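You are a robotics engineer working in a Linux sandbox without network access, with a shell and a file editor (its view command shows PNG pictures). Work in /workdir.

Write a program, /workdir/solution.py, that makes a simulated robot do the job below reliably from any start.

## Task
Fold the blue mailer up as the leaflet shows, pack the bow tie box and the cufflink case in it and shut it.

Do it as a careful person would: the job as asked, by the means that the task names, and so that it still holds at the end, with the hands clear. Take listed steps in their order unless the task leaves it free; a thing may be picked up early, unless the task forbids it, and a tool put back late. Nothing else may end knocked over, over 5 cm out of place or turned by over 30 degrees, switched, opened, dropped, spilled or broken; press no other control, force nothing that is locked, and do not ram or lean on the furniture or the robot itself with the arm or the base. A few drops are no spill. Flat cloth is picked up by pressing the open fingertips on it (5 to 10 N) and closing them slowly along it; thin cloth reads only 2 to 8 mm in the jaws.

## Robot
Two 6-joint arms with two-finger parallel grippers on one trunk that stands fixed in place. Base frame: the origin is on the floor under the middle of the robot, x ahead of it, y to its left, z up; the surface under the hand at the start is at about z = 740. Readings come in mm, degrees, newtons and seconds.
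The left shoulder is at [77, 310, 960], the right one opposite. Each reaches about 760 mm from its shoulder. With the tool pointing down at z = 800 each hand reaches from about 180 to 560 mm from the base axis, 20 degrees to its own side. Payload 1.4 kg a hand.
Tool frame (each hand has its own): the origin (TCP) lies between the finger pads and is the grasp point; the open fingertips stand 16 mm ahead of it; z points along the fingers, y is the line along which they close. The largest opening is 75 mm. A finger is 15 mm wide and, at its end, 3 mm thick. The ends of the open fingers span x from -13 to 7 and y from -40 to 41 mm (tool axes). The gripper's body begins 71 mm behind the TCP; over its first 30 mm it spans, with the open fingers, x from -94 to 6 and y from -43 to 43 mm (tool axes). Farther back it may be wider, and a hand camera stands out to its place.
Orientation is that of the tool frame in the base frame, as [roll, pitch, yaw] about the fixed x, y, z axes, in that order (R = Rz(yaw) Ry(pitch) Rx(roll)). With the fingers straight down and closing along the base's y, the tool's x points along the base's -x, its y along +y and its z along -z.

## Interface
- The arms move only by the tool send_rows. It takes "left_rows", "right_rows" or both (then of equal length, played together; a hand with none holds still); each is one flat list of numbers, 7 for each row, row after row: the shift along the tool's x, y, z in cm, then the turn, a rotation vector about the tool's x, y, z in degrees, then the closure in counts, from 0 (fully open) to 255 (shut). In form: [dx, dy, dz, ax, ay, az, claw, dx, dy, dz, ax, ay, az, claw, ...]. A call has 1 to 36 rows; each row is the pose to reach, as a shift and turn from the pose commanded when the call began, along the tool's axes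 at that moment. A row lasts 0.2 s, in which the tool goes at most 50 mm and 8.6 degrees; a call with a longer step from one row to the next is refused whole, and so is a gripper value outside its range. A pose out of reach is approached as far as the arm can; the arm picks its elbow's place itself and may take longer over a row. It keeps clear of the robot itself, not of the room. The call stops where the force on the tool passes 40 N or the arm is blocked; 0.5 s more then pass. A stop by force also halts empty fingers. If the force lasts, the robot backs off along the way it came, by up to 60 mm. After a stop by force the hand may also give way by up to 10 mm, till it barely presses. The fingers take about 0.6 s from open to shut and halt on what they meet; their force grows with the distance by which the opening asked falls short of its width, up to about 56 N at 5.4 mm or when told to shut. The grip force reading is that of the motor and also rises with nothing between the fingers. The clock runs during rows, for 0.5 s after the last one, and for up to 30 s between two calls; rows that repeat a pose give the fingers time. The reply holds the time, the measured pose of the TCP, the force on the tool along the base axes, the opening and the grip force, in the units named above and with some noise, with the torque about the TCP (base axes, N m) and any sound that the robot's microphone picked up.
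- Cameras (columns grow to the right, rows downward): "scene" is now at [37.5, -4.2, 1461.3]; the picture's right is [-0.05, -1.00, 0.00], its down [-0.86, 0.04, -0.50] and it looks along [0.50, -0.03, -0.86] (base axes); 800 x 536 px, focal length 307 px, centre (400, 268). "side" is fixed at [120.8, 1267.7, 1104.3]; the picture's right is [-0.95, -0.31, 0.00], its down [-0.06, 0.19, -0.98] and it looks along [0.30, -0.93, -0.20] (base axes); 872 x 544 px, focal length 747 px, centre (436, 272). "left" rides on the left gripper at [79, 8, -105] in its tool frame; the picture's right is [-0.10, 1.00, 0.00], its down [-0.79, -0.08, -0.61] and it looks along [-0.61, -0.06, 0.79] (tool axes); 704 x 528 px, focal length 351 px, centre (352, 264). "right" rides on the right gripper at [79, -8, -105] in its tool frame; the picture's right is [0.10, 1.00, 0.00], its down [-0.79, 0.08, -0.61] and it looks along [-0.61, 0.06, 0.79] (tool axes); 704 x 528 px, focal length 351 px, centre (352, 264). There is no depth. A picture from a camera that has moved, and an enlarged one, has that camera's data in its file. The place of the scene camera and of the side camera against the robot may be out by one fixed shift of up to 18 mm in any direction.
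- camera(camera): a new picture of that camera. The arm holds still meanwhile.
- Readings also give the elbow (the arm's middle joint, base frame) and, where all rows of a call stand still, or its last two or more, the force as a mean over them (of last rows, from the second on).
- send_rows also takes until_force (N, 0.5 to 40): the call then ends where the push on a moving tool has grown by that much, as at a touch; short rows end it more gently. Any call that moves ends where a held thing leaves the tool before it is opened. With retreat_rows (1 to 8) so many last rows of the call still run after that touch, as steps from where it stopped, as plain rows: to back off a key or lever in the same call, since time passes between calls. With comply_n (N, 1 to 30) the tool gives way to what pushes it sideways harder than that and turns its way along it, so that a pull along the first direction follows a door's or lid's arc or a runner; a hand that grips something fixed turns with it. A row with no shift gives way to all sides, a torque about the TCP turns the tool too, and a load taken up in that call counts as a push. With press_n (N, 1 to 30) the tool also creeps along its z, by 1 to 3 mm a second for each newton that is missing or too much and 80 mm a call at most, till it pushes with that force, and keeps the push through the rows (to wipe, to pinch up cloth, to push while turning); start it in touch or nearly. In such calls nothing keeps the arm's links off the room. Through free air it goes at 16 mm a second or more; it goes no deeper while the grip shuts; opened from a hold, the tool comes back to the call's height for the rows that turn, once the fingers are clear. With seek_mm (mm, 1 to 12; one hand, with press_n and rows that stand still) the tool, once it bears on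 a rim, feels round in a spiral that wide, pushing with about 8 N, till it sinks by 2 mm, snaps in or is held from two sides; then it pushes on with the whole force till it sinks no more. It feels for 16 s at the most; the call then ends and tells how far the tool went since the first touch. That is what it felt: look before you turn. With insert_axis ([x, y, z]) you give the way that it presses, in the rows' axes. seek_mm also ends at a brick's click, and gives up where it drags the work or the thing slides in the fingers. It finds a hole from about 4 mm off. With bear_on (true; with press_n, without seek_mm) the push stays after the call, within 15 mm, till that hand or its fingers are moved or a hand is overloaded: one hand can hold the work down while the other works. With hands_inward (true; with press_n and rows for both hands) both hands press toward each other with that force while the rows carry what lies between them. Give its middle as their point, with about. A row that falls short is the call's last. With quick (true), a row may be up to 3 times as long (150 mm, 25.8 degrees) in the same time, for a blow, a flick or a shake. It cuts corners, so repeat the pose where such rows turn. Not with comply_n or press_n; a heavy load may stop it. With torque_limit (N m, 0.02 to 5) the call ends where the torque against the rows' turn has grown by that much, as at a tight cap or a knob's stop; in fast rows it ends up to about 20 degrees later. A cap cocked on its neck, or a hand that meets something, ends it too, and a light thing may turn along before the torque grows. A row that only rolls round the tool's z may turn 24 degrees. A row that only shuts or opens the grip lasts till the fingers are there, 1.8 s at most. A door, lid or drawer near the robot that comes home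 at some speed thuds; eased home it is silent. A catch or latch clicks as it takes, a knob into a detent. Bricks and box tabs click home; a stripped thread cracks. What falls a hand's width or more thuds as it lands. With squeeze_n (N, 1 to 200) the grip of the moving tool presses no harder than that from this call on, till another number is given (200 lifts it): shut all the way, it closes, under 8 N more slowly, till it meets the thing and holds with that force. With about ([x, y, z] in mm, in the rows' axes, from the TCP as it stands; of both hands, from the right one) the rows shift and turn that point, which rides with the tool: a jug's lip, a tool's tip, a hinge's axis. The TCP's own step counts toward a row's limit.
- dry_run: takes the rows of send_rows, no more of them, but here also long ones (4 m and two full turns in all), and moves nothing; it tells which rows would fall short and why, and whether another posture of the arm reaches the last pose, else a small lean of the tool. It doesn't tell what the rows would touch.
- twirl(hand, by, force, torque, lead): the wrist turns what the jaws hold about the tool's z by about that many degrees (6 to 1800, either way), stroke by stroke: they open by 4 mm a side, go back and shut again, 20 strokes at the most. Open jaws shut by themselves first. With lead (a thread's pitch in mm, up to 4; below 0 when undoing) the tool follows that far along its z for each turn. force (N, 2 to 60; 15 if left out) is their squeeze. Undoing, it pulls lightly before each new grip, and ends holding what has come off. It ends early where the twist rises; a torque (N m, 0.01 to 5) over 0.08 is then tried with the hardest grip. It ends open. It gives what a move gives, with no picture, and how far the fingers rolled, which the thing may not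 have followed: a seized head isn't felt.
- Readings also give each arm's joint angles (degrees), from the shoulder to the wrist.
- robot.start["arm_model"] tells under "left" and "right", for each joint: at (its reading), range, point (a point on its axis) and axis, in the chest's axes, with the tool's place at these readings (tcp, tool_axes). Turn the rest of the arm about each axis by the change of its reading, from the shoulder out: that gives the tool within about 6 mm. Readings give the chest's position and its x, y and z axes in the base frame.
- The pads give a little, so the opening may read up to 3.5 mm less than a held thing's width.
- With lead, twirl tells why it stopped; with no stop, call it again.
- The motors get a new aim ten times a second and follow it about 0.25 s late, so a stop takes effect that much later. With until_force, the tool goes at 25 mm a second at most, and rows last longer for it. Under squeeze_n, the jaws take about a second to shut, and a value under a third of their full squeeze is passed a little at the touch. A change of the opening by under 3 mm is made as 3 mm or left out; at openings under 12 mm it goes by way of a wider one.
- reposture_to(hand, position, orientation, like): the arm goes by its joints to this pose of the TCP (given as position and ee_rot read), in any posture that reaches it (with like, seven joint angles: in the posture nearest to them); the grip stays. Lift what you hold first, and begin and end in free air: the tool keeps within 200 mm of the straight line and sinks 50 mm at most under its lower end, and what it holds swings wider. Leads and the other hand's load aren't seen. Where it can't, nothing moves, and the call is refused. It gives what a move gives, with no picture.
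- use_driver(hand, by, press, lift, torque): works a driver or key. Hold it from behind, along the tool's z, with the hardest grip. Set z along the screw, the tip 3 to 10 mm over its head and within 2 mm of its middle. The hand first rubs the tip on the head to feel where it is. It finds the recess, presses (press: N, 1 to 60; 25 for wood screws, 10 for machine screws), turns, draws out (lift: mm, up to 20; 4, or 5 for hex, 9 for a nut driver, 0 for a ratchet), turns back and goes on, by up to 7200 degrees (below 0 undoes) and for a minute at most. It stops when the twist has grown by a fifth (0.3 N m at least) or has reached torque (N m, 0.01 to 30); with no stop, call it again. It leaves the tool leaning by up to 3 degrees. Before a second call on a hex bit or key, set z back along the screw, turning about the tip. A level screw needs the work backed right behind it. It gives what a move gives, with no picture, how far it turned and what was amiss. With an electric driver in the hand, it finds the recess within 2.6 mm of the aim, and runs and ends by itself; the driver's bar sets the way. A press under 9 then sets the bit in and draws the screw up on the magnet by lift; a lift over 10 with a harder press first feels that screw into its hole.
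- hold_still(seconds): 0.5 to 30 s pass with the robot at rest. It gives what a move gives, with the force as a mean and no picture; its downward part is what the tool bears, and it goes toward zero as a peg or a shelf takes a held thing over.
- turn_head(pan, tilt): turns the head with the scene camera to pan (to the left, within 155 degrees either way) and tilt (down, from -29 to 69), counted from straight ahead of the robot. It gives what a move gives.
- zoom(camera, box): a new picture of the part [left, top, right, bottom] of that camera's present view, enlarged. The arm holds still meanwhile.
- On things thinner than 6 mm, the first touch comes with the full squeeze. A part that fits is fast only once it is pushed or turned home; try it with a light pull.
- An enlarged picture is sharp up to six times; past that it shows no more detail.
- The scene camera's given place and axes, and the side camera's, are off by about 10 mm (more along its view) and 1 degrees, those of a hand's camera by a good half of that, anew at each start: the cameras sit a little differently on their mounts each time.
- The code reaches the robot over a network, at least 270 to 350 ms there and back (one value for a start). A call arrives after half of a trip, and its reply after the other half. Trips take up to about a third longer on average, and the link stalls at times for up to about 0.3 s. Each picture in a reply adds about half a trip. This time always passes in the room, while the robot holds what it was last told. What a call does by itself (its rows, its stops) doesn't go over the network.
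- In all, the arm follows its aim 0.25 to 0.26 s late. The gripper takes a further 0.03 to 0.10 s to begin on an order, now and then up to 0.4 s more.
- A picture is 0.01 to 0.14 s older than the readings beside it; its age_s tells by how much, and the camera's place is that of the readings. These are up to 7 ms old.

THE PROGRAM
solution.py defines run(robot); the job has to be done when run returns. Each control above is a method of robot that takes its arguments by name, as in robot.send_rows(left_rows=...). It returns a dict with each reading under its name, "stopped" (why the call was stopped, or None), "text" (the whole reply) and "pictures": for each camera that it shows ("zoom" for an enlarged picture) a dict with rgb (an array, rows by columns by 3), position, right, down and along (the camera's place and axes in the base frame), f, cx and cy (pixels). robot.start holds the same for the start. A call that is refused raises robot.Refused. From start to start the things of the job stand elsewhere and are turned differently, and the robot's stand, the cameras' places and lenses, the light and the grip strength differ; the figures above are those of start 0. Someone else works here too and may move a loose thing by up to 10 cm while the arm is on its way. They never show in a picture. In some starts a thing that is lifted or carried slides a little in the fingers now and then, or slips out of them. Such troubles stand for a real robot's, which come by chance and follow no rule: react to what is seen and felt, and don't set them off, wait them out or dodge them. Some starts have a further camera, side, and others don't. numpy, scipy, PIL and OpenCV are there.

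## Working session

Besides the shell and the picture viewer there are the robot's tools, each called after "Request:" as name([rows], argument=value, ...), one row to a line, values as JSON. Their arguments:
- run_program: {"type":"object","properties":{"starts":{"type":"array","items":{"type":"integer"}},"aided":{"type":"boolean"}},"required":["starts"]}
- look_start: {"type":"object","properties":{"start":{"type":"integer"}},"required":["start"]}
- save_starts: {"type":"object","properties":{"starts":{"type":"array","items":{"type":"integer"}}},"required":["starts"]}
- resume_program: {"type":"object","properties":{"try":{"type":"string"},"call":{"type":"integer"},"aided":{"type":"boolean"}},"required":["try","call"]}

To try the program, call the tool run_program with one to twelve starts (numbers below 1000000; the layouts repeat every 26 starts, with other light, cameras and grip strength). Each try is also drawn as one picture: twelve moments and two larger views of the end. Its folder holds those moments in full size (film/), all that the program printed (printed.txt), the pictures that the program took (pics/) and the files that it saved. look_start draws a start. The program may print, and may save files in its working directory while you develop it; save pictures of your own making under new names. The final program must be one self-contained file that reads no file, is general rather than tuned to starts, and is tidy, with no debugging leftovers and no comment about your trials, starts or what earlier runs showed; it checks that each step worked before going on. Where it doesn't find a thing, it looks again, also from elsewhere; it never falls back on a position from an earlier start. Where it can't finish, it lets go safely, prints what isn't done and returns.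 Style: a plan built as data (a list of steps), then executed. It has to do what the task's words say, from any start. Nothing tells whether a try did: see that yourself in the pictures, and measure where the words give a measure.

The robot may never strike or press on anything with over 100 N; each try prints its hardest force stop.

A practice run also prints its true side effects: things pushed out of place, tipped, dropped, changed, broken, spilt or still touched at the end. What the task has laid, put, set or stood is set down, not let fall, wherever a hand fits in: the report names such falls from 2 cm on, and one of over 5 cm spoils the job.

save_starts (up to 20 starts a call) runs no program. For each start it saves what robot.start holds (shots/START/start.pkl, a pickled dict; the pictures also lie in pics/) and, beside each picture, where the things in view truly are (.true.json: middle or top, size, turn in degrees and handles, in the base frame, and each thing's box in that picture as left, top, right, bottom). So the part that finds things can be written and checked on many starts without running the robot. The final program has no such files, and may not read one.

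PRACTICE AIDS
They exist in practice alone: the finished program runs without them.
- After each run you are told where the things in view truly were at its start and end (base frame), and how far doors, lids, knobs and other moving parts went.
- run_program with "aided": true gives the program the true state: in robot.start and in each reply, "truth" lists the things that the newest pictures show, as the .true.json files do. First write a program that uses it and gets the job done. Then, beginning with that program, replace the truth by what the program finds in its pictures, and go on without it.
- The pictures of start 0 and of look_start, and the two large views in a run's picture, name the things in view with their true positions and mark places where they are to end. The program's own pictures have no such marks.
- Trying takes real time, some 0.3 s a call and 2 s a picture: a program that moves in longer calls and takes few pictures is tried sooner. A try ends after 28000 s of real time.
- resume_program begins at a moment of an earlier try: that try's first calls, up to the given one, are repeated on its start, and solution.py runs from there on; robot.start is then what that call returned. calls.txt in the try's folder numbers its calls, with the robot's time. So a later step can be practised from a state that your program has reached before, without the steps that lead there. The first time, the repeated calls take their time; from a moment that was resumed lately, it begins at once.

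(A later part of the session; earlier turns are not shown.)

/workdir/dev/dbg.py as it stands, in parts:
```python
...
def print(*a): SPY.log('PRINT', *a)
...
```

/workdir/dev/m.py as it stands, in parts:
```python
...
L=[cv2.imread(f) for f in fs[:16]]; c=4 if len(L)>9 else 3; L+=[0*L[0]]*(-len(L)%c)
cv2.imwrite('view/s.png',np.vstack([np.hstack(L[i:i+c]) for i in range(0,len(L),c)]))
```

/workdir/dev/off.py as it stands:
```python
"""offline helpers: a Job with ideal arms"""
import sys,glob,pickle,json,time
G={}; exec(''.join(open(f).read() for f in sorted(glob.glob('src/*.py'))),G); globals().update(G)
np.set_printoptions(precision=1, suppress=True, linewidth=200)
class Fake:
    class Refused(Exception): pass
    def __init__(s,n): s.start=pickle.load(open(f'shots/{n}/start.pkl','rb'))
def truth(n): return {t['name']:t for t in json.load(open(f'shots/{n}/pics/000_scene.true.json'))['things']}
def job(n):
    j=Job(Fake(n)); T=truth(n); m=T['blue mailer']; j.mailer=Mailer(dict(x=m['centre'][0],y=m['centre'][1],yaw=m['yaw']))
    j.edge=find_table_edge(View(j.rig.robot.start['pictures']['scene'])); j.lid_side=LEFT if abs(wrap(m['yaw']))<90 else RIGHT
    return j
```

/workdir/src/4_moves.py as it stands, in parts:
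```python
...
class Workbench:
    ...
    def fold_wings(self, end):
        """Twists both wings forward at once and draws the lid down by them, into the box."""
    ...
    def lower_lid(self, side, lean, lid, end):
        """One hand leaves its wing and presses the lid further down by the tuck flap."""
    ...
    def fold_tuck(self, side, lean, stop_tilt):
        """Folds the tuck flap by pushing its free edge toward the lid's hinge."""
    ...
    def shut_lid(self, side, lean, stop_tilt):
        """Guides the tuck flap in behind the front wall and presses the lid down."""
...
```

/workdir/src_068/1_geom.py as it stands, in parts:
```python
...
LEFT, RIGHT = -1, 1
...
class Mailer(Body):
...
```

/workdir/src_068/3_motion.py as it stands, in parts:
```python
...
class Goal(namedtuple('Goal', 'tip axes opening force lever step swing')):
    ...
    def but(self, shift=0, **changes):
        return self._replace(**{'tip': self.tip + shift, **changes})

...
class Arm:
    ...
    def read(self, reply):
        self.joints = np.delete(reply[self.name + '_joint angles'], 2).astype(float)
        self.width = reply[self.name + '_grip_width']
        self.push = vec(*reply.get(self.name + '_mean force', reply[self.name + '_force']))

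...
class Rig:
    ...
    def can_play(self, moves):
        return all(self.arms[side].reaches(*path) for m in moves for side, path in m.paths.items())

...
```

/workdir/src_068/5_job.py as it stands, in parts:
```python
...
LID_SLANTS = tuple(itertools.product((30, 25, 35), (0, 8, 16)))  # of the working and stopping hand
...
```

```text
truly, at the end (base frame, mm): blue mailer middle [430.0, -3.0, 741.0], turned -88.0 degrees; bow tie box middle [461.0, 4.0, 752.0], turned -88.0 degrees; blue mailer inside top [434.0, -3.0, 743.0], turned -88.0 degrees; cufflink case middle [412.0, -12.0, 754.0], turned -88.0 degrees; blue mailer left wall top middle [426.0, 92.0, 809.0], turned to 80.5 degrees (shut 90.0, open 0.0); blue mailer left front ear middle [393.0, 91.0, 774.0], turned to 89.5 degrees (shut 90.0, open 0.0); blue mailer right front ear middle [400.0, -99.0, 774.0], turned to 89.5 degrees (shut 90.0, open 0.0); blue mailer right wall top middle [433.0, -98.0, 809.0], turned to 85.0 degrees (shut 90.0, open 0.0); blue mailer left outer wall middle [426.0, 95.0, 775.0], turned to 89.7 degrees (shut 90.0, open 0.0); blue mailer right outer wall middle [434.0, -101.0, 775.0], turned to 89.6 degrees (shut 90.0, open 0.0); blue mailer left inner wall middle [427.0, 88.0, 777.0], turned to 98.8 degrees (shut 90.0, open 0.0); blue mailer left lid wing middle [428.0, 84.0, 781.0], turned to 89.1 degrees (shut 90.0, open 0.0)
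truly, parts that move: blue mailer right inner wall turns from 90 (shut) to 0 (open) degrees: 0 at the start, 0 to 109.7 on the way, 94.4 at the end; blue mailer left inner wall turns from 90 (shut) to 0 (open) degrees: 0 at the start, 0 to 109.6 on the way, 98.8 at the end; blue mailer right wall top turns from 90 (shut) to 0 (open) degrees: 0 at the start, -0.1 to 98.2 on the way, 85 at the end; blue mailer left front ear turns from 90 (shut) to 0 (open) degrees: -0 at the start, -8.6 to 161.8 on the way, 89.5 at the end; blue mailer left wall top turns from 90 (shut) to 0 (open) degrees: 0 at the start, 0 to 98 on the way, 80.5 at the end; blue mailer right outer wall turns from 90 (shut) to 0 (open) degrees: -0 at the start, -0 to 90.4 on the way, 89.6 at the end; blue mailer left outer wall turns from 90 (shut) to 0 (open) degrees: -0 at the start, -0 to 90.4 on the way, 89.7 at the end; blue mailer right back ear turns from 90 (shut) to 0 (open) degrees: 0 at the start, -54.8 to 151.6 on the way, 89.5 at the end
roll the left side wall in: a move was stopped in row 7 (left hand): the force on the tool passed its limit at 48 N (the readings are from after the stop); the commanded pose is now the measured one
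The mailer is folded, packed and shut.

start 110: the program ran to its end; ended at 824 s after 326 calls; force stops 0; side effects: none; picture: runs/070_start110/film.png
truly, at the start (base frame, mm): blue mailer middle [479.0, 24.0, 741.0], turned -60.0 degrees; bow tie box middle [353.0, 306.0, 749.0], turned 23.0 degrees; blue mailer inside top [482.0, 26.0, 743.0], turned -60.0 degrees; cufflink case middle [511.0, -413.0, 751.0], turned 86.0 degrees; blue mailer front wall middle [399.0, -22.0, 741.0], turned to 0.0 degrees (shut 90.0, open 0.0); blue mailer right front ear middle [460.0, -127.0, 741.0], turned to -0.0 degrees (shut 90.0, open 0.0); blue mailer left front ear middle [340.0, 84.0, 741.0], turned to -0.0 degrees (shut 90.0, open 0.0); blue mailer right outer wall middle [544.0, -91.0, 741.0], turned to -0.0 degrees (shut 90.0, open 0.0); blue mailer right wall top middle [562.0, -123.0, 741.0], turned to 0.0 degrees (shut 90.0, open 0.0); blue mailer right inner wall middle [580.0, -155.0, 741.0], turned to 0.0 degrees (shut 90.0, open 0.0); blue mailer left inner wall middle [377.0, 202.0, 741.0], turned to 0.0 degrees (shut 90.0, open 0.0); blue mailer left outer wall middle [414.0, 138.0, 741.0], turned to -0.0 degrees (shut 90.0, open 0.0); blue mailer left wall top middle [395.0, 170.0, 741.0], turned to 0.0 degrees (shut 90.0, open 0.0); blue mailer right back ear middle [618.0, -37.0, 741.0], turned to 0.0 degrees (shut 90.0, open 0.0); blue mailer back wall middle [559.0, 70.0, 741.0], turned to -0.0 degrees (shut 90.0, open 0.0)
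truly, at the end (base frame, mm): blue mailer middle [444.0, -6.0, 741.0], turned -89.0 degrees; bow tie box middle [475.0, 3.0, 752.0], turned 91.0 degrees; blue mailer inside top [448.0, -6.0, 743.0], turned -89.0 degrees; cufflink case middle [426.0, -21.0, 754.0], turned 90.0 degrees; blue mailer right front ear middle [412.0, -101.0, 774.0], turned to 89.5 degrees (shut 90.0, open 0.0); blue mailer left wall top middle [443.0, 89.0, 809.0], turned to 81.2 degrees (shut 90.0, open 0.0); blue mailer left front ear middle [410.0, 89.0, 774.0], turned to 89.5 degrees (shut 90.0, open 0.0); blue mailer right wall top middle [445.0, -101.0, 809.0], turned to 80.7 degrees (shut 90.0, open 0.0); blue mailer left outer wall middle [443.0, 93.0, 775.0], turned to 89.7 degrees (shut 90.0, open 0.0)
truly, parts that move: blue mailer front wall turns from 90 (shut) to 0 (open) degrees: 0 at the start, 0 to 140.7 on the way, 89.3 at the end; blue mailer right front ear turns from 90 (shut) to 0 (open) degrees: -0 at the start, -9.1 to 161.2 on the way, 89.5 at the end; blue mailer left front ear turns from 90 (shut) to 0 (open) degrees: -0 at the start, -9.1 to 159.8 on the way, 89.5 at the end; blue mailer right outer wall turns from 90 (shut) to 0 (open) degrees: -0 at the start, -0 to 90.4 on the way, 89.7 at the end; blue mailer right wall top turns from 90 (shut) to 0 (open) degrees: 0 at the start, -0.1 to 98.5 on the way, 80.7 at the end; blue mailer right inner wall turns from 90 (shut) to 0 (open) degrees: 0 at the start, 0 to 109.2 on the way, 98.6 at the end; blue mailer left inner wall turns from 90 (shut) to 0 (open) degrees: 0 at the start, 0 to 108.3 on the way, 98.1 at the end; blue mailer left outer wall turns from 90 (shut) to 0 (open) degrees: -0 at the start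, -0 to 90.5 on the way, 89.7 at the end
The mailer is folded, packed and shut.

start 111: the program ran to its end; ended at 935 s after 391 calls; force stops 0; side effects: none; picture: runs/070_start111/film.png
truly, at the start (base frame, mm): blue mailer middle [426.0, -64.0, 741.0], turned -128.0 degrees; bow tie box middle [303.0, 322.0, 749.0], turned -12.0 degrees; blue mailer inside top [429.0, -67.0, 743.0], turned -128.0 degrees; cufflink case middle [359.0, -355.0, 751.0], turned 140.0 degrees; blue mailer right outer wall middle [344.0, -168.0, 741.0], turned to -0.0 degrees (shut 90.0, open 0.0); blue mailer right wall top middle [321.0, -196.0, 741.0], turned to 0.0 degrees (shut 90.0, open 0.0); blue mailer right inner wall middle [299.0, -225.0, 741.0], turned to 0.0 degrees (shut 90.0, open 0.0); blue mailer right back ear middle [422.0, -216.0, 741.0], turned to 0.0 degrees (shut 90.0, open 0.0); blue mailer right front ear middle [279.0, -103.0, 741.0], turned to -0.0 degrees (shut 90.0, open 0.0); blue mailer front wall middle [354.0, -7.0, 741.0], turned to 0.0 degrees (shut 90.0, open 0.0); blue mailer left front ear middle [430.0, 88.0, 741.0], turned to -0.0 degrees (shut 90.0, open 0.0); blue mailer back wall middle [499.0, -122.0, 741.0], turned to -0.0 degrees (shut 90.0, open 0.0); blue mailer right lid wing middle [501.0, -266.0, 741.0], turned to 0.0 degrees (shut 90.0, open 0.0); blue mailer left outer wall middle [508.0, 39.0, 741.0], turned to -0.0 degrees (shut 90.0, open 0.0); blue mailer left wall top middle [531.0, 68.0, 741.0], turned to 0.0 degrees (shut 90.0, open 0.0); blue mailer lid middle [570.0, -178.0, 741.0], turned to -0.0 degrees (shut 90.0, open 0.0)
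truly, at the end (base frame, mm): blue mailer middle [433.0, -10.0, 741.0], turned -87.0 degrees; bow tie box middle [464.0, 0.0, 752.0], turned 93.0 degrees; blue mailer inside top [437.0, -10.0, 743.0], turned -87.0 degrees; blue mailer right front ear middle [405.0, -107.0, 774.0], turned to 89.5 degrees (shut 90.0, open 0.0); blue mailer right wall top middle [438.0, -106.0, 809.0], turned to 81.9 degrees (shut 90.0, open 0.0); blue mailer right outer wall middle [438.0, -109.0, 775.0], turned to 89.6 degrees (shut 90.0, open 0.0); blue mailer left wall top middle [427.0, 85.0, 809.0], turned to 86.3 degrees (shut 90.0, open 0.0); blue mailer left front ear middle [394.0, 83.0, 774.0], turned to 89.5 degrees (shut 90.0, open 0.0)
truly, parts that move: blue mailer right outer wall turns from 90 (shut) to 0 (open) degrees: -0 at the start, -0 to 90.4 on the way, 89.6 at the end; blue mailer right wall top turns from 90 (shut) to 0 (open) degrees: 0 at the start, 0 to 99 on the way, 81.9 at the end; blue mailer right inner wall turns from 90 (shut) to 0 (open) degrees: 0 at the start, 0 to 109.1 on the way, 97.4 at the end; blue mailer right back ear turns from 90 (shut) to 0 (open) degrees: 0 at the start, -61 to 149.8 on the way, 89.5 at the end; blue mailer right front ear turns from 90 (shut) to 0 (open) degrees: -0 at the start, -8 to 159.5 on the way, 89.5 at the end; blue mailer front wall turns from 90 (shut) to 0 (open) degrees: 0 at the start, 0 to 140.2 on the way, 89.4 at the end; blue mailer left front ear turns from 90 (shut) to 0 (open) degrees: -0 at the start, -8 to 161.3 on the way, 89.5 at the end; blue mailer back wall turns from 90 (shut) to 0 (open) degrees: -0 at the start, -0 to 155.8 on the way, 91 at the end
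pack the cufflink case: the cufflink case is not between the fingers
The mailer is folded, packed and shut.

start 112: the program ran to its end; ended at 852 s after 353 calls; force stops 1, the hardest at 40 N; side effects: none; picture: runs/070_start112/film.png
truly, at the start (base frame, mm): blue mailer middle [475.0, -46.0, 741.0], turned -26.0 degrees; bow tie box middle [485.0, 340.0, 749.0], turned 73.0 degrees; blue mailer inside top [477.0, -42.0, 743.0], turned -26.0 degrees; cufflink case middle [373.0, -247.0, 751.0], turned 162.0 degrees; blue mailer left lid wing middle [456.0, 168.0, 741.0], turned to 0.0 degrees (shut 90.0, open 0.0); blue mailer left back ear middle [406.0, 89.0, 741.0], turned to 0.0 degrees (shut 90.0, open 0.0)
truly, at the end (base frame, mm): blue mailer middle [444.0, 4.0, 741.0], turned -87.0 degrees; bow tie box middle [475.0, 12.0, 752.0], turned 93.0 degrees; blue mailer inside top [448.0, 4.0, 743.0], turned -87.0 degrees; cufflink case middle [427.0, -9.0, 754.0], turned -87.0 degrees; blue mailer left wall top middle [439.0, 99.0, 809.0], turned to 80.4 degrees (shut 90.0, open 0.0); blue mailer left front ear middle [406.0, 97.0, 774.0], turned to 89.6 degrees (shut 90.0, open 0.0); blue mailer right front ear middle [416.0, -93.0, 774.0], turned to 89.5 degrees (shut 90.0, open 0.0); blue mailer right wall top middle [449.0, -91.0, 809.0], turned to 81.0 degrees (shut 90.0, open 0.0); blue mailer left outer wall middle [439.0, 102.0, 775.0], turned to 89.7 degrees (shut 90.0, open 0.0)
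truly, parts that move: blue mailer left lid wing turns from 90 (shut) to 0 (open) degrees: 0 at the start, -0.5 to 91.8 on the way, 89.1 at the end; blue mailer left back ear turns from 90 (shut) to 0 (open) degrees: 0 at the start, -47.9 to 156.4 on the way, 89.5 at the end; blue mailer front wall turns from 90 (shut) to 0 (open) degrees: 0 at the start, 0 to 141.3 on the way, 89.4 at the end; blue mailer back wall turns from 90 (shut) to 0 (open) degrees: -0 at the start, -0.1 to 151.9 on the way, 90.8 at the end; blue mailer lid turns from 90 (shut) to 0 (open) degrees: -0 at the start, -7.5 to 91.5 on the way, 91.5 at the end; blue mailer left outer wall turns from 90 (shut) to 0 (open) degrees: -0 at the start, -0.1 to 90.5 on the way, 89.7 at the end; blue mailer left wall top turns from 90 (shut) to 0 (open) degrees: -0 at the start, -0 to 98.1 on the way, 80.4 at the end; blue mailer left inner wall turns from 90 (shut) to 0 (open) degrees: -0 at the start, -0 to 109.7 on the way, 98.9 at the end
bend up the front wall: a move was stopped in row 12 (right hand): the force on the tool passed its limit at 40 N (the readings are from after the stop); the commanded pose is now the measured one
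The mailer is folded, packed and shut.

start 113: the program ran to its end; ended at 676 s after 303 calls; force stops 0; side effects: none; picture: runs/070_start113/film.png
truly, at the start (base frame, mm): blue mailer middle [349.0, -9.0, 741.0], turned -67.0 degrees; bow tie box middle [513.0, 305.0, 749.0], turned 89.0 degrees; blue mailer inside top [353.0, -7.0, 743.0], turned -67.0 degrees; cufflink case middle [268.0, -333.0, 751.0], turned 47.0 degrees; blue mailer right front ear middle [314.0, -156.0, 741.0], turned to -0.0 degrees (shut 90.0, open 0.0); blue mailer right outer wall middle [402.0, -130.0, 741.0], turned to -0.0 degrees (shut 90.0, open 0.0); blue mailer right wall top middle [416.0, -164.0, 741.0], turned to 0.0 degrees (shut 90.0, open 0.0); blue mailer right inner wall middle [431.0, -197.0, 741.0], turned to 0.0 degrees (shut 90.0, open 0.0); blue mailer front wall middle [265.0, -45.0, 741.0], turned to 0.0 degrees (shut 90.0, open 0.0); blue mailer right back ear middle [481.0, -84.0, 741.0], turned to 0.0 degrees (shut 90.0, open 0.0); blue mailer back wall middle [434.0, 28.0, 741.0], turned to -0.0 degrees (shut 90.0, open 0.0); blue mailer right lid wing middle [562.0, -39.0, 741.0], turned to 0.0 degrees (shut 90.0, open 0.0); blue mailer left front ear middle [218.0, 66.0, 741.0], turned to -0.0 degrees (shut 90.0, open 0.0); blue mailer left outer wall middle [297.0, 112.0, 741.0], turned to -0.0 degrees (shut 90.0, open 0.0); blue mailer lid middle [518.0, 64.0, 741.0], turned to -0.0 degrees (shut 90.0, open 0.0); blue mailer left inner wall middle [268.0, 179.0, 741.0], turned to 0.0 degrees (shut 90.0, open 0.0)
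truly, at the end (base frame, mm): blue mailer middle [407.0, 7.0, 741.0], turned -89.0 degrees; bow tie box middle [439.0, 17.0, 752.0], turned 91.0 degrees; blue mailer inside top [411.0, 7.0, 743.0], turned -89.0 degrees; cufflink case middle [392.0, -7.0, 754.0], turned 91.0 degrees; blue mailer left lid wing middle [465.0, 119.0, 866.0], turned to 0.3 degrees (shut 90.0, open 0.0); blue mailer left wall top middle [406.0, 102.0, 809.0], turned to 81.2 degrees (shut 90.0, open 0.0); blue mailer left front ear middle [373.0, 101.0, 774.0], turned to 89.5 degrees (shut 90.0, open 0.0); blue mailer right lid wing middle [469.0, -104.0, 866.0], turned to 0.2 degrees (shut 90.0, open 0.0); blue mailer right wall top middle [409.0, -89.0, 809.0], turned to 81.6 degrees (shut 90.0, open 0.0); blue mailer right front ear middle [376.0, -89.0, 774.0], turned to 89.5 degrees (shut 90.0, open 0.0); blue mailer left outer wall middle [405.0, 105.0, 775.0], turned to 89.6 degrees (shut 90.0, open 0.0); blue mailer right outer wall middle [409.0, -92.0, 775.0], turned to 89.6 degrees (shut 90.0, open 0.0); blue mailer left inner wall middle [406.0, 98.0, 777.0], turned to 98.1 degrees (shut 90.0, open 0.0); blue mailer right inner wall middle [409.0, -85.0, 777.0], turned to 97.7 degrees (shut 90.0, open 0.0)
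truly, parts that move: blue mailer right front ear turns from 90 (shut) to 0 (open) degrees: -0 at the start, -9.2 to 160 on the way, 89.5 at the end; blue mailer right outer wall turns from 90 (shut) to 0 (open) degrees: -0 at the start, -0 to 90.4 on the way, 89.6 at the end; blue mailer right wall top turns from 90 (shut) to 0 (open) degrees: 0 at the start, 0 to 98.8 on the way, 81.6 at the end; blue mailer right inner wall turns from 90 (shut) to 0 (open) degrees: 0 at the start, 0 to 110.7 on the way, 97.7 at the end; blue mailer front wall turns from 90 (shut) to 0 (open) degrees: 0 at the start, 0 to 140.7 on the way, 89.3 at the end; blue mailer right back ear turns from 90 (shut) to 0 (open) degrees: 0 at the start, -50.3 to 149.2 on the way, 89.5 at the end; blue mailer back wall turns from 90 (shut) to 0 (open) degrees: -0 at the start, -0 to 152.6 on the way, 90 at the end; blue mailer right lid wing turns from 90 (shut) to 0 (open) degrees: 0 at the start, 0 to 0.2 on the way, 0.2 at the end
fold the wings into the box: the work is out of reach
fold the wings into the box: the work is out of reach
fold the wings into the box: the work is out of reach
fold the wings into the box: the work is out of reach
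Not done: fold the wings into the box; fold the tuck flap; shut the lid

start 114: the program ran to its end; ended at 991 s after 391 calls; force stops 1, the hardest at 61 N; side effects: none; picture: runs/070_start114/film.png
truly, at the start (base frame, mm): blue mailer middle [552.0, 69.0, 741.0], turned 31.0 degrees; bow tie box middle [589.0, 399.0, 749.0], turned 170.0 degrees; blue mailer inside top [550.0, 73.0, 743.0], turned 31.0 degrees; cufflink case middle [520.0, -401.0, 751.0], turned 176.0 degrees; blue mailer tuck flap middle [411.0, 300.0, 741.0], turned to -0.0 degrees (shut 90.0, open 0.0); blue mailer lid middle [457.0, 226.0, 741.0], turned to -0.0 degrees (shut 90.0, open 0.0); blue mailer right lid wing middle [552.0, 284.0, 741.0], turned to 0.0 degrees (shut 90.0, open 0.0); blue mailer left lid wing middle [361.0, 168.0, 741.0], turned to 0.0 degrees (shut 90.0, open 0.0)
truly, at the end (base frame, mm): blue mailer middle [419.0, 1.0, 741.0], turned -85.0 degrees; bow tie box middle [451.0, 7.0, 752.0], turned -85.0 degrees; blue mailer inside top [423.0, 2.0, 743.0], turned -85.0 degrees; cufflink case middle [404.0, -12.0, 754.0], turned -85.0 degrees; blue mailer left wall top middle [411.0, 96.0, 809.0], turned to 85.1 degrees (shut 90.0, open 0.0); blue mailer right front ear middle [394.0, -96.0, 774.0], turned to 89.5 degrees (shut 90.0, open 0.0); blue mailer left front ear middle [378.0, 93.0, 774.0], turned to 89.5 degrees (shut 90.0, open 0.0); blue mailer right wall top middle [427.0, -93.0, 808.0], turned to 91.0 degrees (shut 90.0, open 0.0); blue mailer left outer wall middle [411.0, 100.0, 775.0], turned to 89.6 degrees (shut 90.0, open 0.0); blue mailer right outer wall middle [427.0, -97.0, 775.0], turned to 89.6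 degrees (shut 90.0, open 0.0); blue mailer left inner wall middle [411.0, 93.0, 776.0], turned to 94.2 degrees (shut 90.0, open 0.0); blue mailer left lid wing middle [413.0, 89.0, 781.0], turned to 89.1 degrees (shut 90.0, open 0.0)
truly, parts that move: blue mailer tuck flap turns from 90 (shut) to 0 (open) degrees: -0 at the start, -0 to 129.3 on the way, 88.4 at the end; blue mailer lid turns from 90 (shut) to 0 (open) degrees: -0 at the start, -10.3 to 91.2 on the way, 91.2 at the end; blue mailer right lid wing turns from 90 (shut) to 0 (open) degrees: 0 at the start, 0 to 93.6 on the way, 89.1 at the end; blue mailer left lid wing turns from 90 (shut) to 0 (open) degrees: 0 at the start, 0 to 90.8 on the way, 89.1 at the end; blue mailer back wall turns from 90 (shut) to 0 (open) degrees: -0 at the start, -0 to 147.6 on the way, 91.1 at the end; blue mailer left back ear turns from 90 (shut) to 0 (open) degrees: 0 at the start, -30.4 to 145.2 on the way, 89.5 at the end; blue mailer right back ear turns from 90 (shut) to 0 (open) degrees: 0 at the start, -30.4 to 151.7 on the way, 89.5 at the end; blue mailer left outer wall turns from 90 (shut) to 0 (open) degrees: -0 at the start, -1.4 to 90.4 on the way, 89.6 at the end
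roll the right side wall in: a move was stopped in row 7 (right hand): the force on the tool passed its limit at 61 N (the readings are from after the stop); the commanded pose is now the measured one
The mailer is folded, packed and shut.

start 115: the program ran to its end; ended at 798 s after 339 calls; force stops 0; side effects: none; picture: runs/070_start115/film.png
truly, at the start (base frame, mm): blue mailer middle [404.0, 32.0, 741.0], turned 125.0 degrees; bow tie box middle [418.0, 324.0, 749.0], turned 175.0 degrees; blue mailer inside top [400.0, 30.0, 743.0], turned 125.0 degrees; cufflink case middle [401.0, -388.0, 751.0], turned 32.0 degrees; blue mailer right wall top middle [307.0, 170.0, 741.0], turned to 0.0 degrees (shut 90.0, open 0.0); blue mailer right outer wall middle [328.0, 140.0, 741.0], turned to -0.0 degrees (shut 90.0, open 0.0); blue mailer right inner wall middle [286.0, 200.0, 741.0], turned to 0.0 degrees (shut 90.0, open 0.0); blue mailer right back ear middle [259.0, 79.0, 741.0], turned to 0.0 degrees (shut 90.0, open 0.0); blue mailer right front ear middle [409.0, 184.0, 741.0], turned to -0.0 degrees (shut 90.0, open 0.0); blue mailer left lid wing middle [318.0, -165.0, 741.0], turned to 0.0 degrees (shut 90.0, open 0.0); blue mailer lid middle [253.0, -73.0, 741.0], turned to -0.0 degrees (shut 90.0, open 0.0); blue mailer left back ear middle [399.0, -120.0, 741.0], turned to 0.0 degrees (shut 90.0, open 0.0); blue mailer back wall middle [328.0, -21.0, 741.0], turned to -0.0 degrees (shut 90.0, open 0.0); blue mailer tuck flap middle [182.0, -124.0, 741.0], turned to -0.0 degrees (shut 90.0, open 0.0); blue mailer right lid wing middle [189.0, 18.0, 741.0], turned to 0.0 degrees (shut 90.0, open 0.0); blue mailer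 front wall middle [479.0, 85.0, 741.0], turned to 0.0 degrees (shut 90.0, open 0.0)
truly, at the end (base frame, mm): blue mailer middle [462.0, 196.0, 742.0], turned -90.0 degrees; bow tie box middle [488.0, 226.0, 753.0], turned -92.0 degrees; blue mailer inside top [466.0, 196.0, 743.0], turned -90.0 degrees; cufflink case middle [430.0, 218.0, 754.0], turned 90.0 degrees; blue mailer left front ear middle [430.0, 292.0, 774.0], turned to 89.5 degrees (shut 90.0, open 0.0); blue mailer left lid wing middle [496.0, 301.0, 863.0], turned to 42.3 degrees (shut 90.0, open 0.0); blue mailer left wall top middle [463.0, 291.0, 808.0], turned to 94.9 degrees (shut 90.0, open 0.0); blue mailer left outer wall middle [463.0, 295.0, 775.0], turned to 89.6 degrees (shut 90.0, open 0.0); blue mailer left inner wall middle [463.0, 288.0, 775.0], turned to 84.5 degrees (shut 90.0, open 0.0); blue mailer left back ear middle [495.0, 291.0, 774.0], turned to 89.5 degrees (shut 90.0, open 0.0); blue mailer tuck flap middle [478.0, 196.0, 937.0], turned to 51.8 degrees (shut 90.0, open 0.0); blue mailer front wall middle [403.0, 197.0, 775.0], turned to 89.4 degrees (shut 90.0, open 0.0); blue mailer lid middle [512.0, 196.0, 865.0], turned to 8.2 degrees (shut 90.0, open 0.0); blue mailer back wall middle [521.0, 196.0, 775.0], turned to 90.3 degrees (shut 90.0, open 0.0); blue mailer right front ear middle [429.0, 101.0, 774.0], turned to 89.5 degrees (shut 90.0, open 0.0); blue mailer right wall top middle [462.0, 101.0, 808.0], turned to 93.9 degrees (shut 90.0, open 0.0)
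truly, parts that move: blue mailer right wall top turns from 90 (shut) to 0 (open) degrees: 0 at the start, 0 to 98.6 on the way, 93.9 at the end; blue mailer right outer wall turns from 90 (shut) to 0 (open) degrees: -0 at the start, -0 to 90.4 on the way, 89.6 at the end; blue mailer right inner wall turns from 90 (shut) to 0 (open) degrees: 0 at the start, 0 to 105.5 on the way, 85.5 at the end; blue mailer right back ear turns from 90 (shut) to 0 (open) degrees: 0 at the start, -28.5 to 145.2 on the way, 89.5 at the end; blue mailer right front ear turns from 90 (shut) to 0 (open) degrees: -0 at the start, -9.3 to 161.4 on the way, 89.5 at the end; blue mailer left lid wing turns from 90 (shut) to 0 (open) degrees: 0 at the start, 0 to 78 on the way, 42.3 at the end; blue mailer lid turns from 90 (shut) to 0 (open) degrees: -0 at the start, -11.1 to 20.7 on the way, 8.2 at the end; blue mailer left back ear turns from 90 (shut) to 0 (open) degrees: 0 at the start, -28.5 to 149 on the way, 89.5 at the end
turn the mailer to face the robot: the mailer is no longer as it was seen
turn the mailer to face the robot: the mailer is no longer as it was seen
turn the mailer to face the robot: the mailer is no longer as it was seen
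turn the mailer to face the robot: the work is out of reach
turn the mailer to face the robot: the work is out of reach
Not done: fold the wings into the box; fold the tuck flap; shut the lid

start 116: the program ran to its end; ended at 902 s after 368 calls; force stops 2, the hardest at 54 N; side effects: none; picture: runs/070_start116/film.png
truly, at the start (base frame, mm): blue mailer middle [329.0, 11.0, 741.0], turned -82.0 degrees; bow tie box middle [335.0, 408.0, 749.0], turned -90.0 degrees; blue mailer inside top [333.0, 12.0, 743.0], turned -82.0 degrees; cufflink case middle [321.0, -333.0, 751.0], turned -99.0 degrees; blue mailer right outer wall middle [347.0, -119.0, 741.0], turned to -0.0 degrees (shut 90.0, open 0.0); blue mailer right wall top middle [352.0, -156.0, 741.0], turned to 0.0 degrees (shut 90.0, open 0.0); blue mailer right front ear middle [255.0, -121.0, 741.0], turned to -0.0 degrees (shut 90.0, open 0.0); blue mailer right inner wall middle [357.0, -192.0, 741.0], turned to 0.0 degrees (shut 90.0, open 0.0); blue mailer right back ear middle [436.0, -96.0, 741.0], turned to 0.0 degrees (shut 90.0, open 0.0); blue mailer left outer wall middle [310.0, 142.0, 741.0], turned to -0.0 degrees (shut 90.0, open 0.0); blue mailer front wall middle [237.0, -1.0, 741.0], turned to 0.0 degrees (shut 90.0, open 0.0); blue mailer left wall top middle [305.0, 179.0, 741.0], turned to 0.0 degrees (shut 90.0, open 0.0); blue mailer left inner wall middle [300.0, 215.0, 741.0], turned to 0.0 degrees (shut 90.0, open 0.0); blue mailer left front ear middle [222.0, 119.0, 741.0], turned to -0.0 degrees (shut 90.0, open 0.0); blue mailer left back ear middle [402.0, 144.0, 741.0], turned to 0.0 degrees (shut 90.0, open 0.0); blue mailer back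 wall middle [420.0, 24.0, 741.0], turned to -0.0 degrees (shut 90.0, open 0.0)
truly, at the end (base frame, mm): blue mailer middle [422.0, 5.0, 741.0], turned -86.0 degrees; bow tie box middle [453.0, 16.0, 752.0], turned -87.0 degrees; blue mailer inside top [426.0, 5.0, 743.0], turned -86.0 degrees; cufflink case middle [405.0, -9.0, 754.0], turned -86.0 degrees; blue mailer left wall top middle [416.0, 100.0, 809.0], turned to 85.8 degrees (shut 90.0, open 0.0); blue mailer left front ear middle [383.0, 98.0, 774.0], turned to 89.5 degrees (shut 90.0, open 0.0); blue mailer left outer wall middle [416.0, 103.0, 775.0], turned to 89.6 degrees (shut 90.0, open 0.0); blue mailer right front ear middle [395.0, -92.0, 774.0], turned to 89.5 degrees (shut 90.0, open 0.0); blue mailer right wall top middle [427.0, -90.0, 809.0], turned to 83.7 degrees (shut 90.0, open 0.0); blue mailer left inner wall middle [416.0, 96.0, 776.0], turned to 93.6 degrees (shut 90.0, open 0.0); blue mailer left lid wing middle [418.0, 92.0, 781.0], turned to 89.1 degrees (shut 90.0, open 0.0); blue mailer right outer wall middle [428.0, -93.0, 775.0], turned to 89.6 degrees (shut 90.0, open 0.0); blue mailer left back ear middle [448.0, 102.0, 773.0], turned to 89.5 degrees (shut 90.0, open 0.0)
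truly, parts that move: blue mailer right outer wall turns from 90 (shut) to 0 (open) degrees: -0 at the start, -0 to 90.4 on the way, 89.6 at the end; blue mailer right wall top turns from 90 (shut) to 0 (open) degrees: 0 at the start, 0 to 99 on the way, 83.7 at the end; blue mailer right front ear turns from 90 (shut) to 0 (open) degrees: -0 at the start, -11.2 to 157.2 on the way, 89.5 at the end; blue mailer right inner wall turns from 90 (shut) to 0 (open) degrees: 0 at the start, 0 to 105.1 on the way, 95.7 at the end; blue mailer right back ear turns from 90 (shut) to 0 (open) degrees: 0 at the start, -38.9 to 151.3 on the way, 89.5 at the end; blue mailer left outer wall turns from 90 (shut) to 0 (open) degrees: -0 at the start, -0 to 90.4 on the way, 89.6 at the end; blue mailer front wall turns from 90 (shut) to 0 (open) degrees: 0 at the start, 0 to 141.7 on the way, 89.4 at the end; blue mailer left wall top turns from 90 (shut) to 0 (open) degrees: 0 at the start, -0.1 to 98.4 on the way, 85.8 at the end
roll the right side wall in: a move was stopped in row 8 (right hand): the force on the tool passed its limit at 54 N (the readings are from after the stop); the commanded pose is now the measured one
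pack the cufflink case: a move was stopped in row 4 (right hand): the force on the tool passed its limit at 40 N (the readings are from after the stop); the commanded pose is now the measured one
The mailer is folded, packed and shut.

start 117: the program ran to its end; ended at 813 s after 321 calls; force stops 0; side effects: none; picture: runs/070_start117/film.png
truly, at the start (base frame, mm): blue mailer middle [399.0, 20.0, 741.0], turned -76.0 degrees; bow tie box middle [471.0, 278.0, 749.0], turned 81.0 degrees; blue mailer inside top [403.0, 21.0, 743.0], turned -76.0 degrees; cufflink case middle [536.0, -231.0, 751.0], turned 69.0 degrees; blue mailer left inner wall middle [351.0, 220.0, 741.0], turned to 0.0 degrees (shut 90.0, open 0.0); blue mailer left wall top middle [359.0, 185.0, 741.0], turned to 0.0 degrees (shut 90.0, open 0.0); blue mailer right inner wall middle [447.0, -179.0, 741.0], turned to 0.0 degrees (shut 90.0, open 0.0); blue mailer left outer wall middle [368.0, 149.0, 741.0], turned to -0.0 degrees (shut 90.0, open 0.0); blue mailer right front ear middle [339.0, -119.0, 741.0], turned to -0.0 degrees (shut 90.0, open 0.0); blue mailer left front ear middle [282.0, 117.0, 741.0], turned to -0.0 degrees (shut 90.0, open 0.0); blue mailer right wall top middle [438.0, -144.0, 741.0], turned to 0.0 degrees (shut 90.0, open 0.0)
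truly, at the end (base frame, mm): blue mailer middle [446.0, -3.0, 741.0], turned -89.0 degrees; bow tie box middle [476.0, 9.0, 752.0], turned 90.0 degrees; blue mailer inside top [450.0, -3.0, 743.0], turned -89.0 degrees; cufflink case middle [427.0, -12.0, 754.0], turned -89.0 degrees; blue mailer left wall top middle [444.0, 92.0, 809.0], turned to 80.7 degrees (shut 90.0, open 0.0); blue mailer right front ear middle [415.0, -99.0, 774.0], turned to 89.5 degrees (shut 90.0, open 0.0); blue mailer left front ear middle [411.0, 91.0, 774.0], turned to 89.5 degrees (shut 90.0, open 0.0); blue mailer right wall top middle [448.0, -98.0, 809.0], turned to 83.7 degrees (shut 90.0, open 0.0); blue mailer left outer wall middle [444.0, 95.0, 775.0], turned to 89.7 degrees (shut 90.0, open 0.0)
truly, parts that move: blue mailer left inner wall turns from 90 (shut) to 0 (open) degrees: 0 at the start, 0 to 108.2 on the way, 98.6 at the end; blue mailer left wall top turns from 90 (shut) to 0 (open) degrees: 0 at the start, 0 to 98.1 on the way, 80.7 at the end; blue mailer right inner wall turns from 90 (shut) to 0 (open) degrees: 0 at the start, 0 to 98.9 on the way, 95.7 at the end; blue mailer left outer wall turns from 90 (shut) to 0 (open) degrees: -0 at the start, -0 to 90.4 on the way, 89.7 at the end; blue mailer right front ear turns from 90 (shut) to 0 (open) degrees: -0 at the start, -9.2 to 160.5 on the way, 89.5 at the end; blue mailer left front ear turns from 90 (shut) to 0 (open) degrees: -0 at the start, -9.2 to 161.8 on the way, 89.5 at the end; blue mailer right wall top turns from 90 (shut) to 0 (open) degrees: 0 at the start, -0.1 to 98.8 on the way, 83.7 at the end; blue mailer left back ear turns from 90 (shut) to 0 (open) degrees: 0 at the start,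 -45.8 to 150.2 on the way, 89.5 at the end
The mailer is folded, packed and shut.
```

```bash
cd /workdir
cp -r src src_070; cat > dev/pm.py <<'E'
"""pm.py RUNDIR FROM TO [cols]: montage of the program's own pictures"""
import sys,glob,cv2,numpy as np
d,a,b=sys.argv[1],int(sys.argv[2]),int(sys.argv[3]); c=int(sys.argv[4]) if len(sys.argv)>4 else 5
t=[]
for f in sorted(glob.glob(f'runs/{d}/pics/*.png')):
    n=f.split('/')[-1][:-4]
    if a<=int(n[:3])<=b:
        im=cv2.resize(cv2.imread(f),(1400//c,1000//c),interpolation=cv2.INTER_AREA); im=((im/255.)**.65*255).astype(np.uint8)
        cv2.putText(im,n,(4,18),0,.6,(0,255,255),2); t.append(im)
while len(t)%c: t.append(np.zeros_like(t[0]))
cv2.imwrite('view/s.png',np.vstack([np.hstack(t[i:i+c]) for i in range(0,len(t),c)]))
E
ls runs/070_start115/pics | grep png | tr '\n' ' ' | tail -c 420; python3 dev/pm.py 070_start115 300 420; sed -n '262,340p' runs/070_start115/calls.txt | awk '{printf "%s:%.0f:%s ", $1,$2,substr($4,1,4)}'
```

```text
ng 222_zoom.png 239_zoom.png 243_zoom.png 247_zoom.png 265_zoom.png 268_zoom.png 274_zoom.png 275_zoom.png 276_zoom.png 278_left.png 291_zoom.png 292_zoom.png 293_zoom.png 294_zoom.png 295_zoom.png 297_right.png 309_zoom.png 310_zoom.png 311_zoom.png 314_zoom.png 327_zoom.png 331_zoom.png 336_zoom.png 339_zoom.png 348_zoom.png 351_zoom.png 359_zoom.png 362_zoom.png 371_zoom.png 372_zoom.png 380_zoom.png 388_zoom.png 262:624:send 263:627:send 264:627:zoom 265:628:zoom 266:629:zoom 267:630:dry_ 268:634:send 269:634:zoom 270:638:send 271:644:send 272:647:send 273:650:send 274:656:send 275:657:send 276:660:send 277:663:send 278:676:hold 279:679:send 280:683:send 281:684:zoom 282:689:dry_ 283:694:send 284:694:zoom 285:698:send 286:701:send 287:704:send 288:708:send 289:708:zoom 290:710:dry_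 291:714:send 292:715:zoom 293:717:send 294:719:send 295:721:send 296:722:repo 297:726:send 298:727:repo 299:728:send 300:728:zoom 301:730:dry_ 302:735:send 303:735:zoom 304:737:send 305:740:send 306:741:send 307:742:repo 308:746:send 309:747:repo 310:748:send 311:749:zoom 312:751:dry_ 313:756:send 314:756:zoom 315:759:send 316:761:send 317:762:send 318:764:repo 319:768:send 320:769:repo 321:770:send 322:771:zoom 323:773:zoom 324:777:send 325:779:send 326:780:send 327:781:repo 328:782:send 329:783:repo 330:785:send 331:785:zoom 332:789:send 333:791:send 334:792:send 335:794:repo 336:795:send 337:796:repo 338:797:send 339:797:zoom 
```

View /workdir/view/s.png

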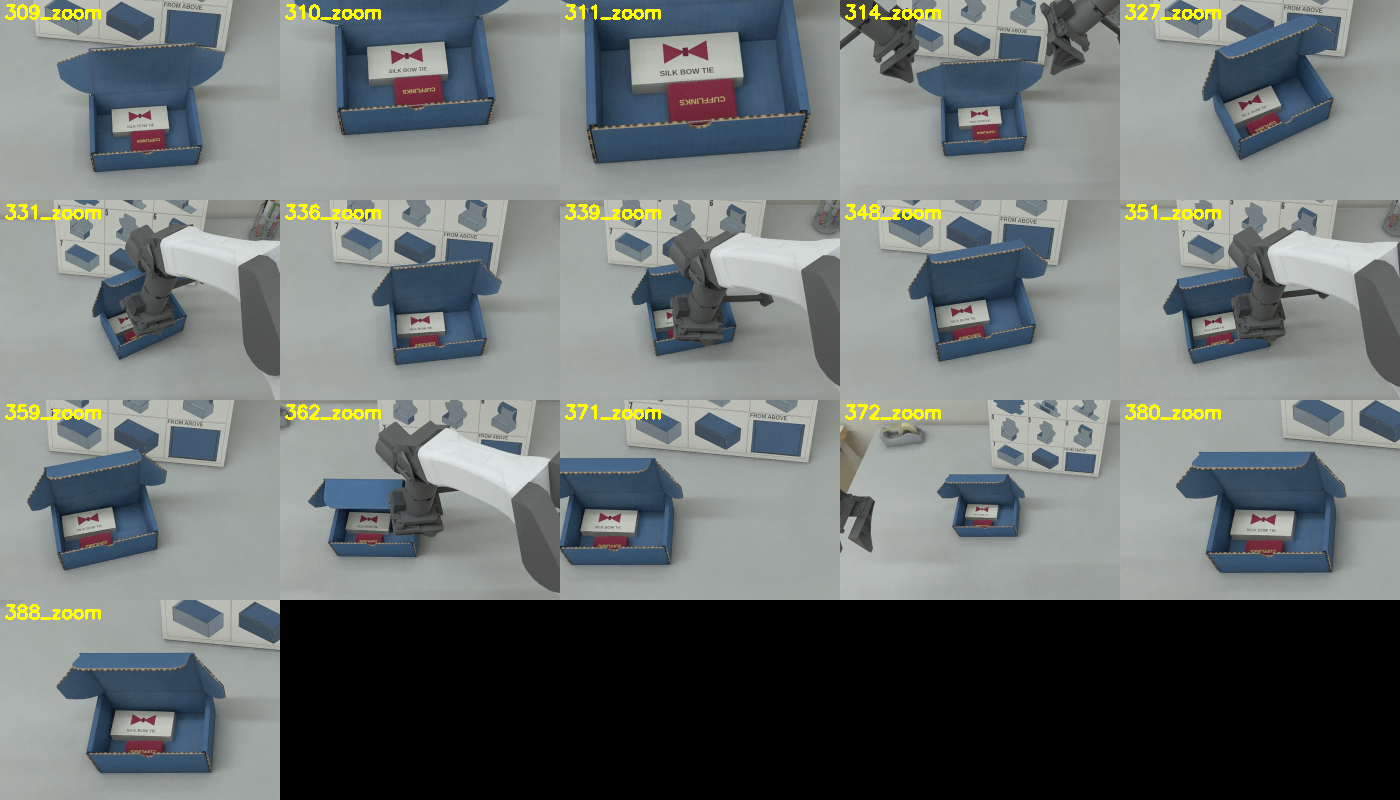

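```bash
cd /workdir && python3 dev/pm.py 070_start115 100 294 7; cat > dev/t1.py <<'E'
exec(open('dev/off.py').read())
j=job(0)
for x in (395,400,405,410,415,424,435,445,455,465):
  row=[]
  for y,yaw in ((0,-90),(20,-96),(-20,-84),(20,-84),(-20,-96)):
    j.mailer=Mailer(dict(x=x,y=y,yaw=yaw,back=89,front=88,lid=4,tuck=15))
    ms=j.fold_wings(39); a=[k for k,m in enumerate(ms) if not j.rig.can_play([m])]
    b=[[k for k,m in enumerate(j.lower_lid(RIGHT,lean,39,70)) if not j.rig.can_play([m])] for lean in (25,15,35)]
    j.mailer=j.mailer.but({'lid':55})
    c=sum(j.rig.can_play(j.fold_tuck(RIGHT,*s)) for s in LID_SLANTS)
    j.mailer=j.mailer.but({'lid':45,'tuck':70})
    d=sum(j.rig.can_play(j.shut_lid(RIGHT,*s)) for s in LID_SLANTS)
    row.append('%s %s t%d s%d'%(''.join(map(str,a)) or '-','/'.join(''.join(map(str,k)) or '-' for k in b),c,d))
  print(x,' | '.join(row))
E
python3 dev/t1.py
```

```text
395 - 03/03/03 t9 s9 | - 03/03/03 t9 s9 | - 03/03/03 t9 s9 | - 3/35/3 t9 s9 | - 0/0/0 t9 s9
400 - 03/03/03 t9 s9 | - 03/03/03 t9 s9 | - 03/03/03 t9 s9 | - 3/35/3 t9 s9 | - 0/0/0 t9 s9
405 - -/-/- t9 s9 | - 03/035/03 t9 s9 | - 03/03/03 t9 s9 | - 3/35/3 t9 s9 | - 0/0/0 t9 s9
410 - -/-/- t9 s9 | - 0/05/0 t9 s9 | - 3/3/3 t9 s9 | - 3/35/3 t9 s9 | - 0/0/0 t9 s9
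415 - -/5/- t9 s9 | - 0/05/0 t9 s9 | - 3/3/3 t9 s9 | - 3/35/3 t9 s9 | - 0/0/0 t9 s9
424 - -/5/- t9 s9 | - -/5/- t9 s9 | - -/5/- t9 s9 | - -/5/- t9 s9 | - -/-/- t9 s9
435 - -/5/- t9 s9 | - -/5/- t9 s9 | - -/5/- t9 s9 | - -/15/- t9 s9 | - -/5/- t9 s9
445 - -/5/- t9 s9 | - -/15/- t9 s9 | - -/5/- t9 s9 | - 5/15/- t9 s9 | - -/5/- t9 s9
455 - -/15/- t9 s9 | - -/15/- t9 s9 | - -/5/- t9 s9 | - 5/15/- t9 s9 | - -/5/- t9 s9
465 - 5/15/- t9 s9 | 0 5/15/- t9 s9 | 0 5/15/- t9 s9 | - 5/125/- t9 s9 | - -/5/- t6 s6
```

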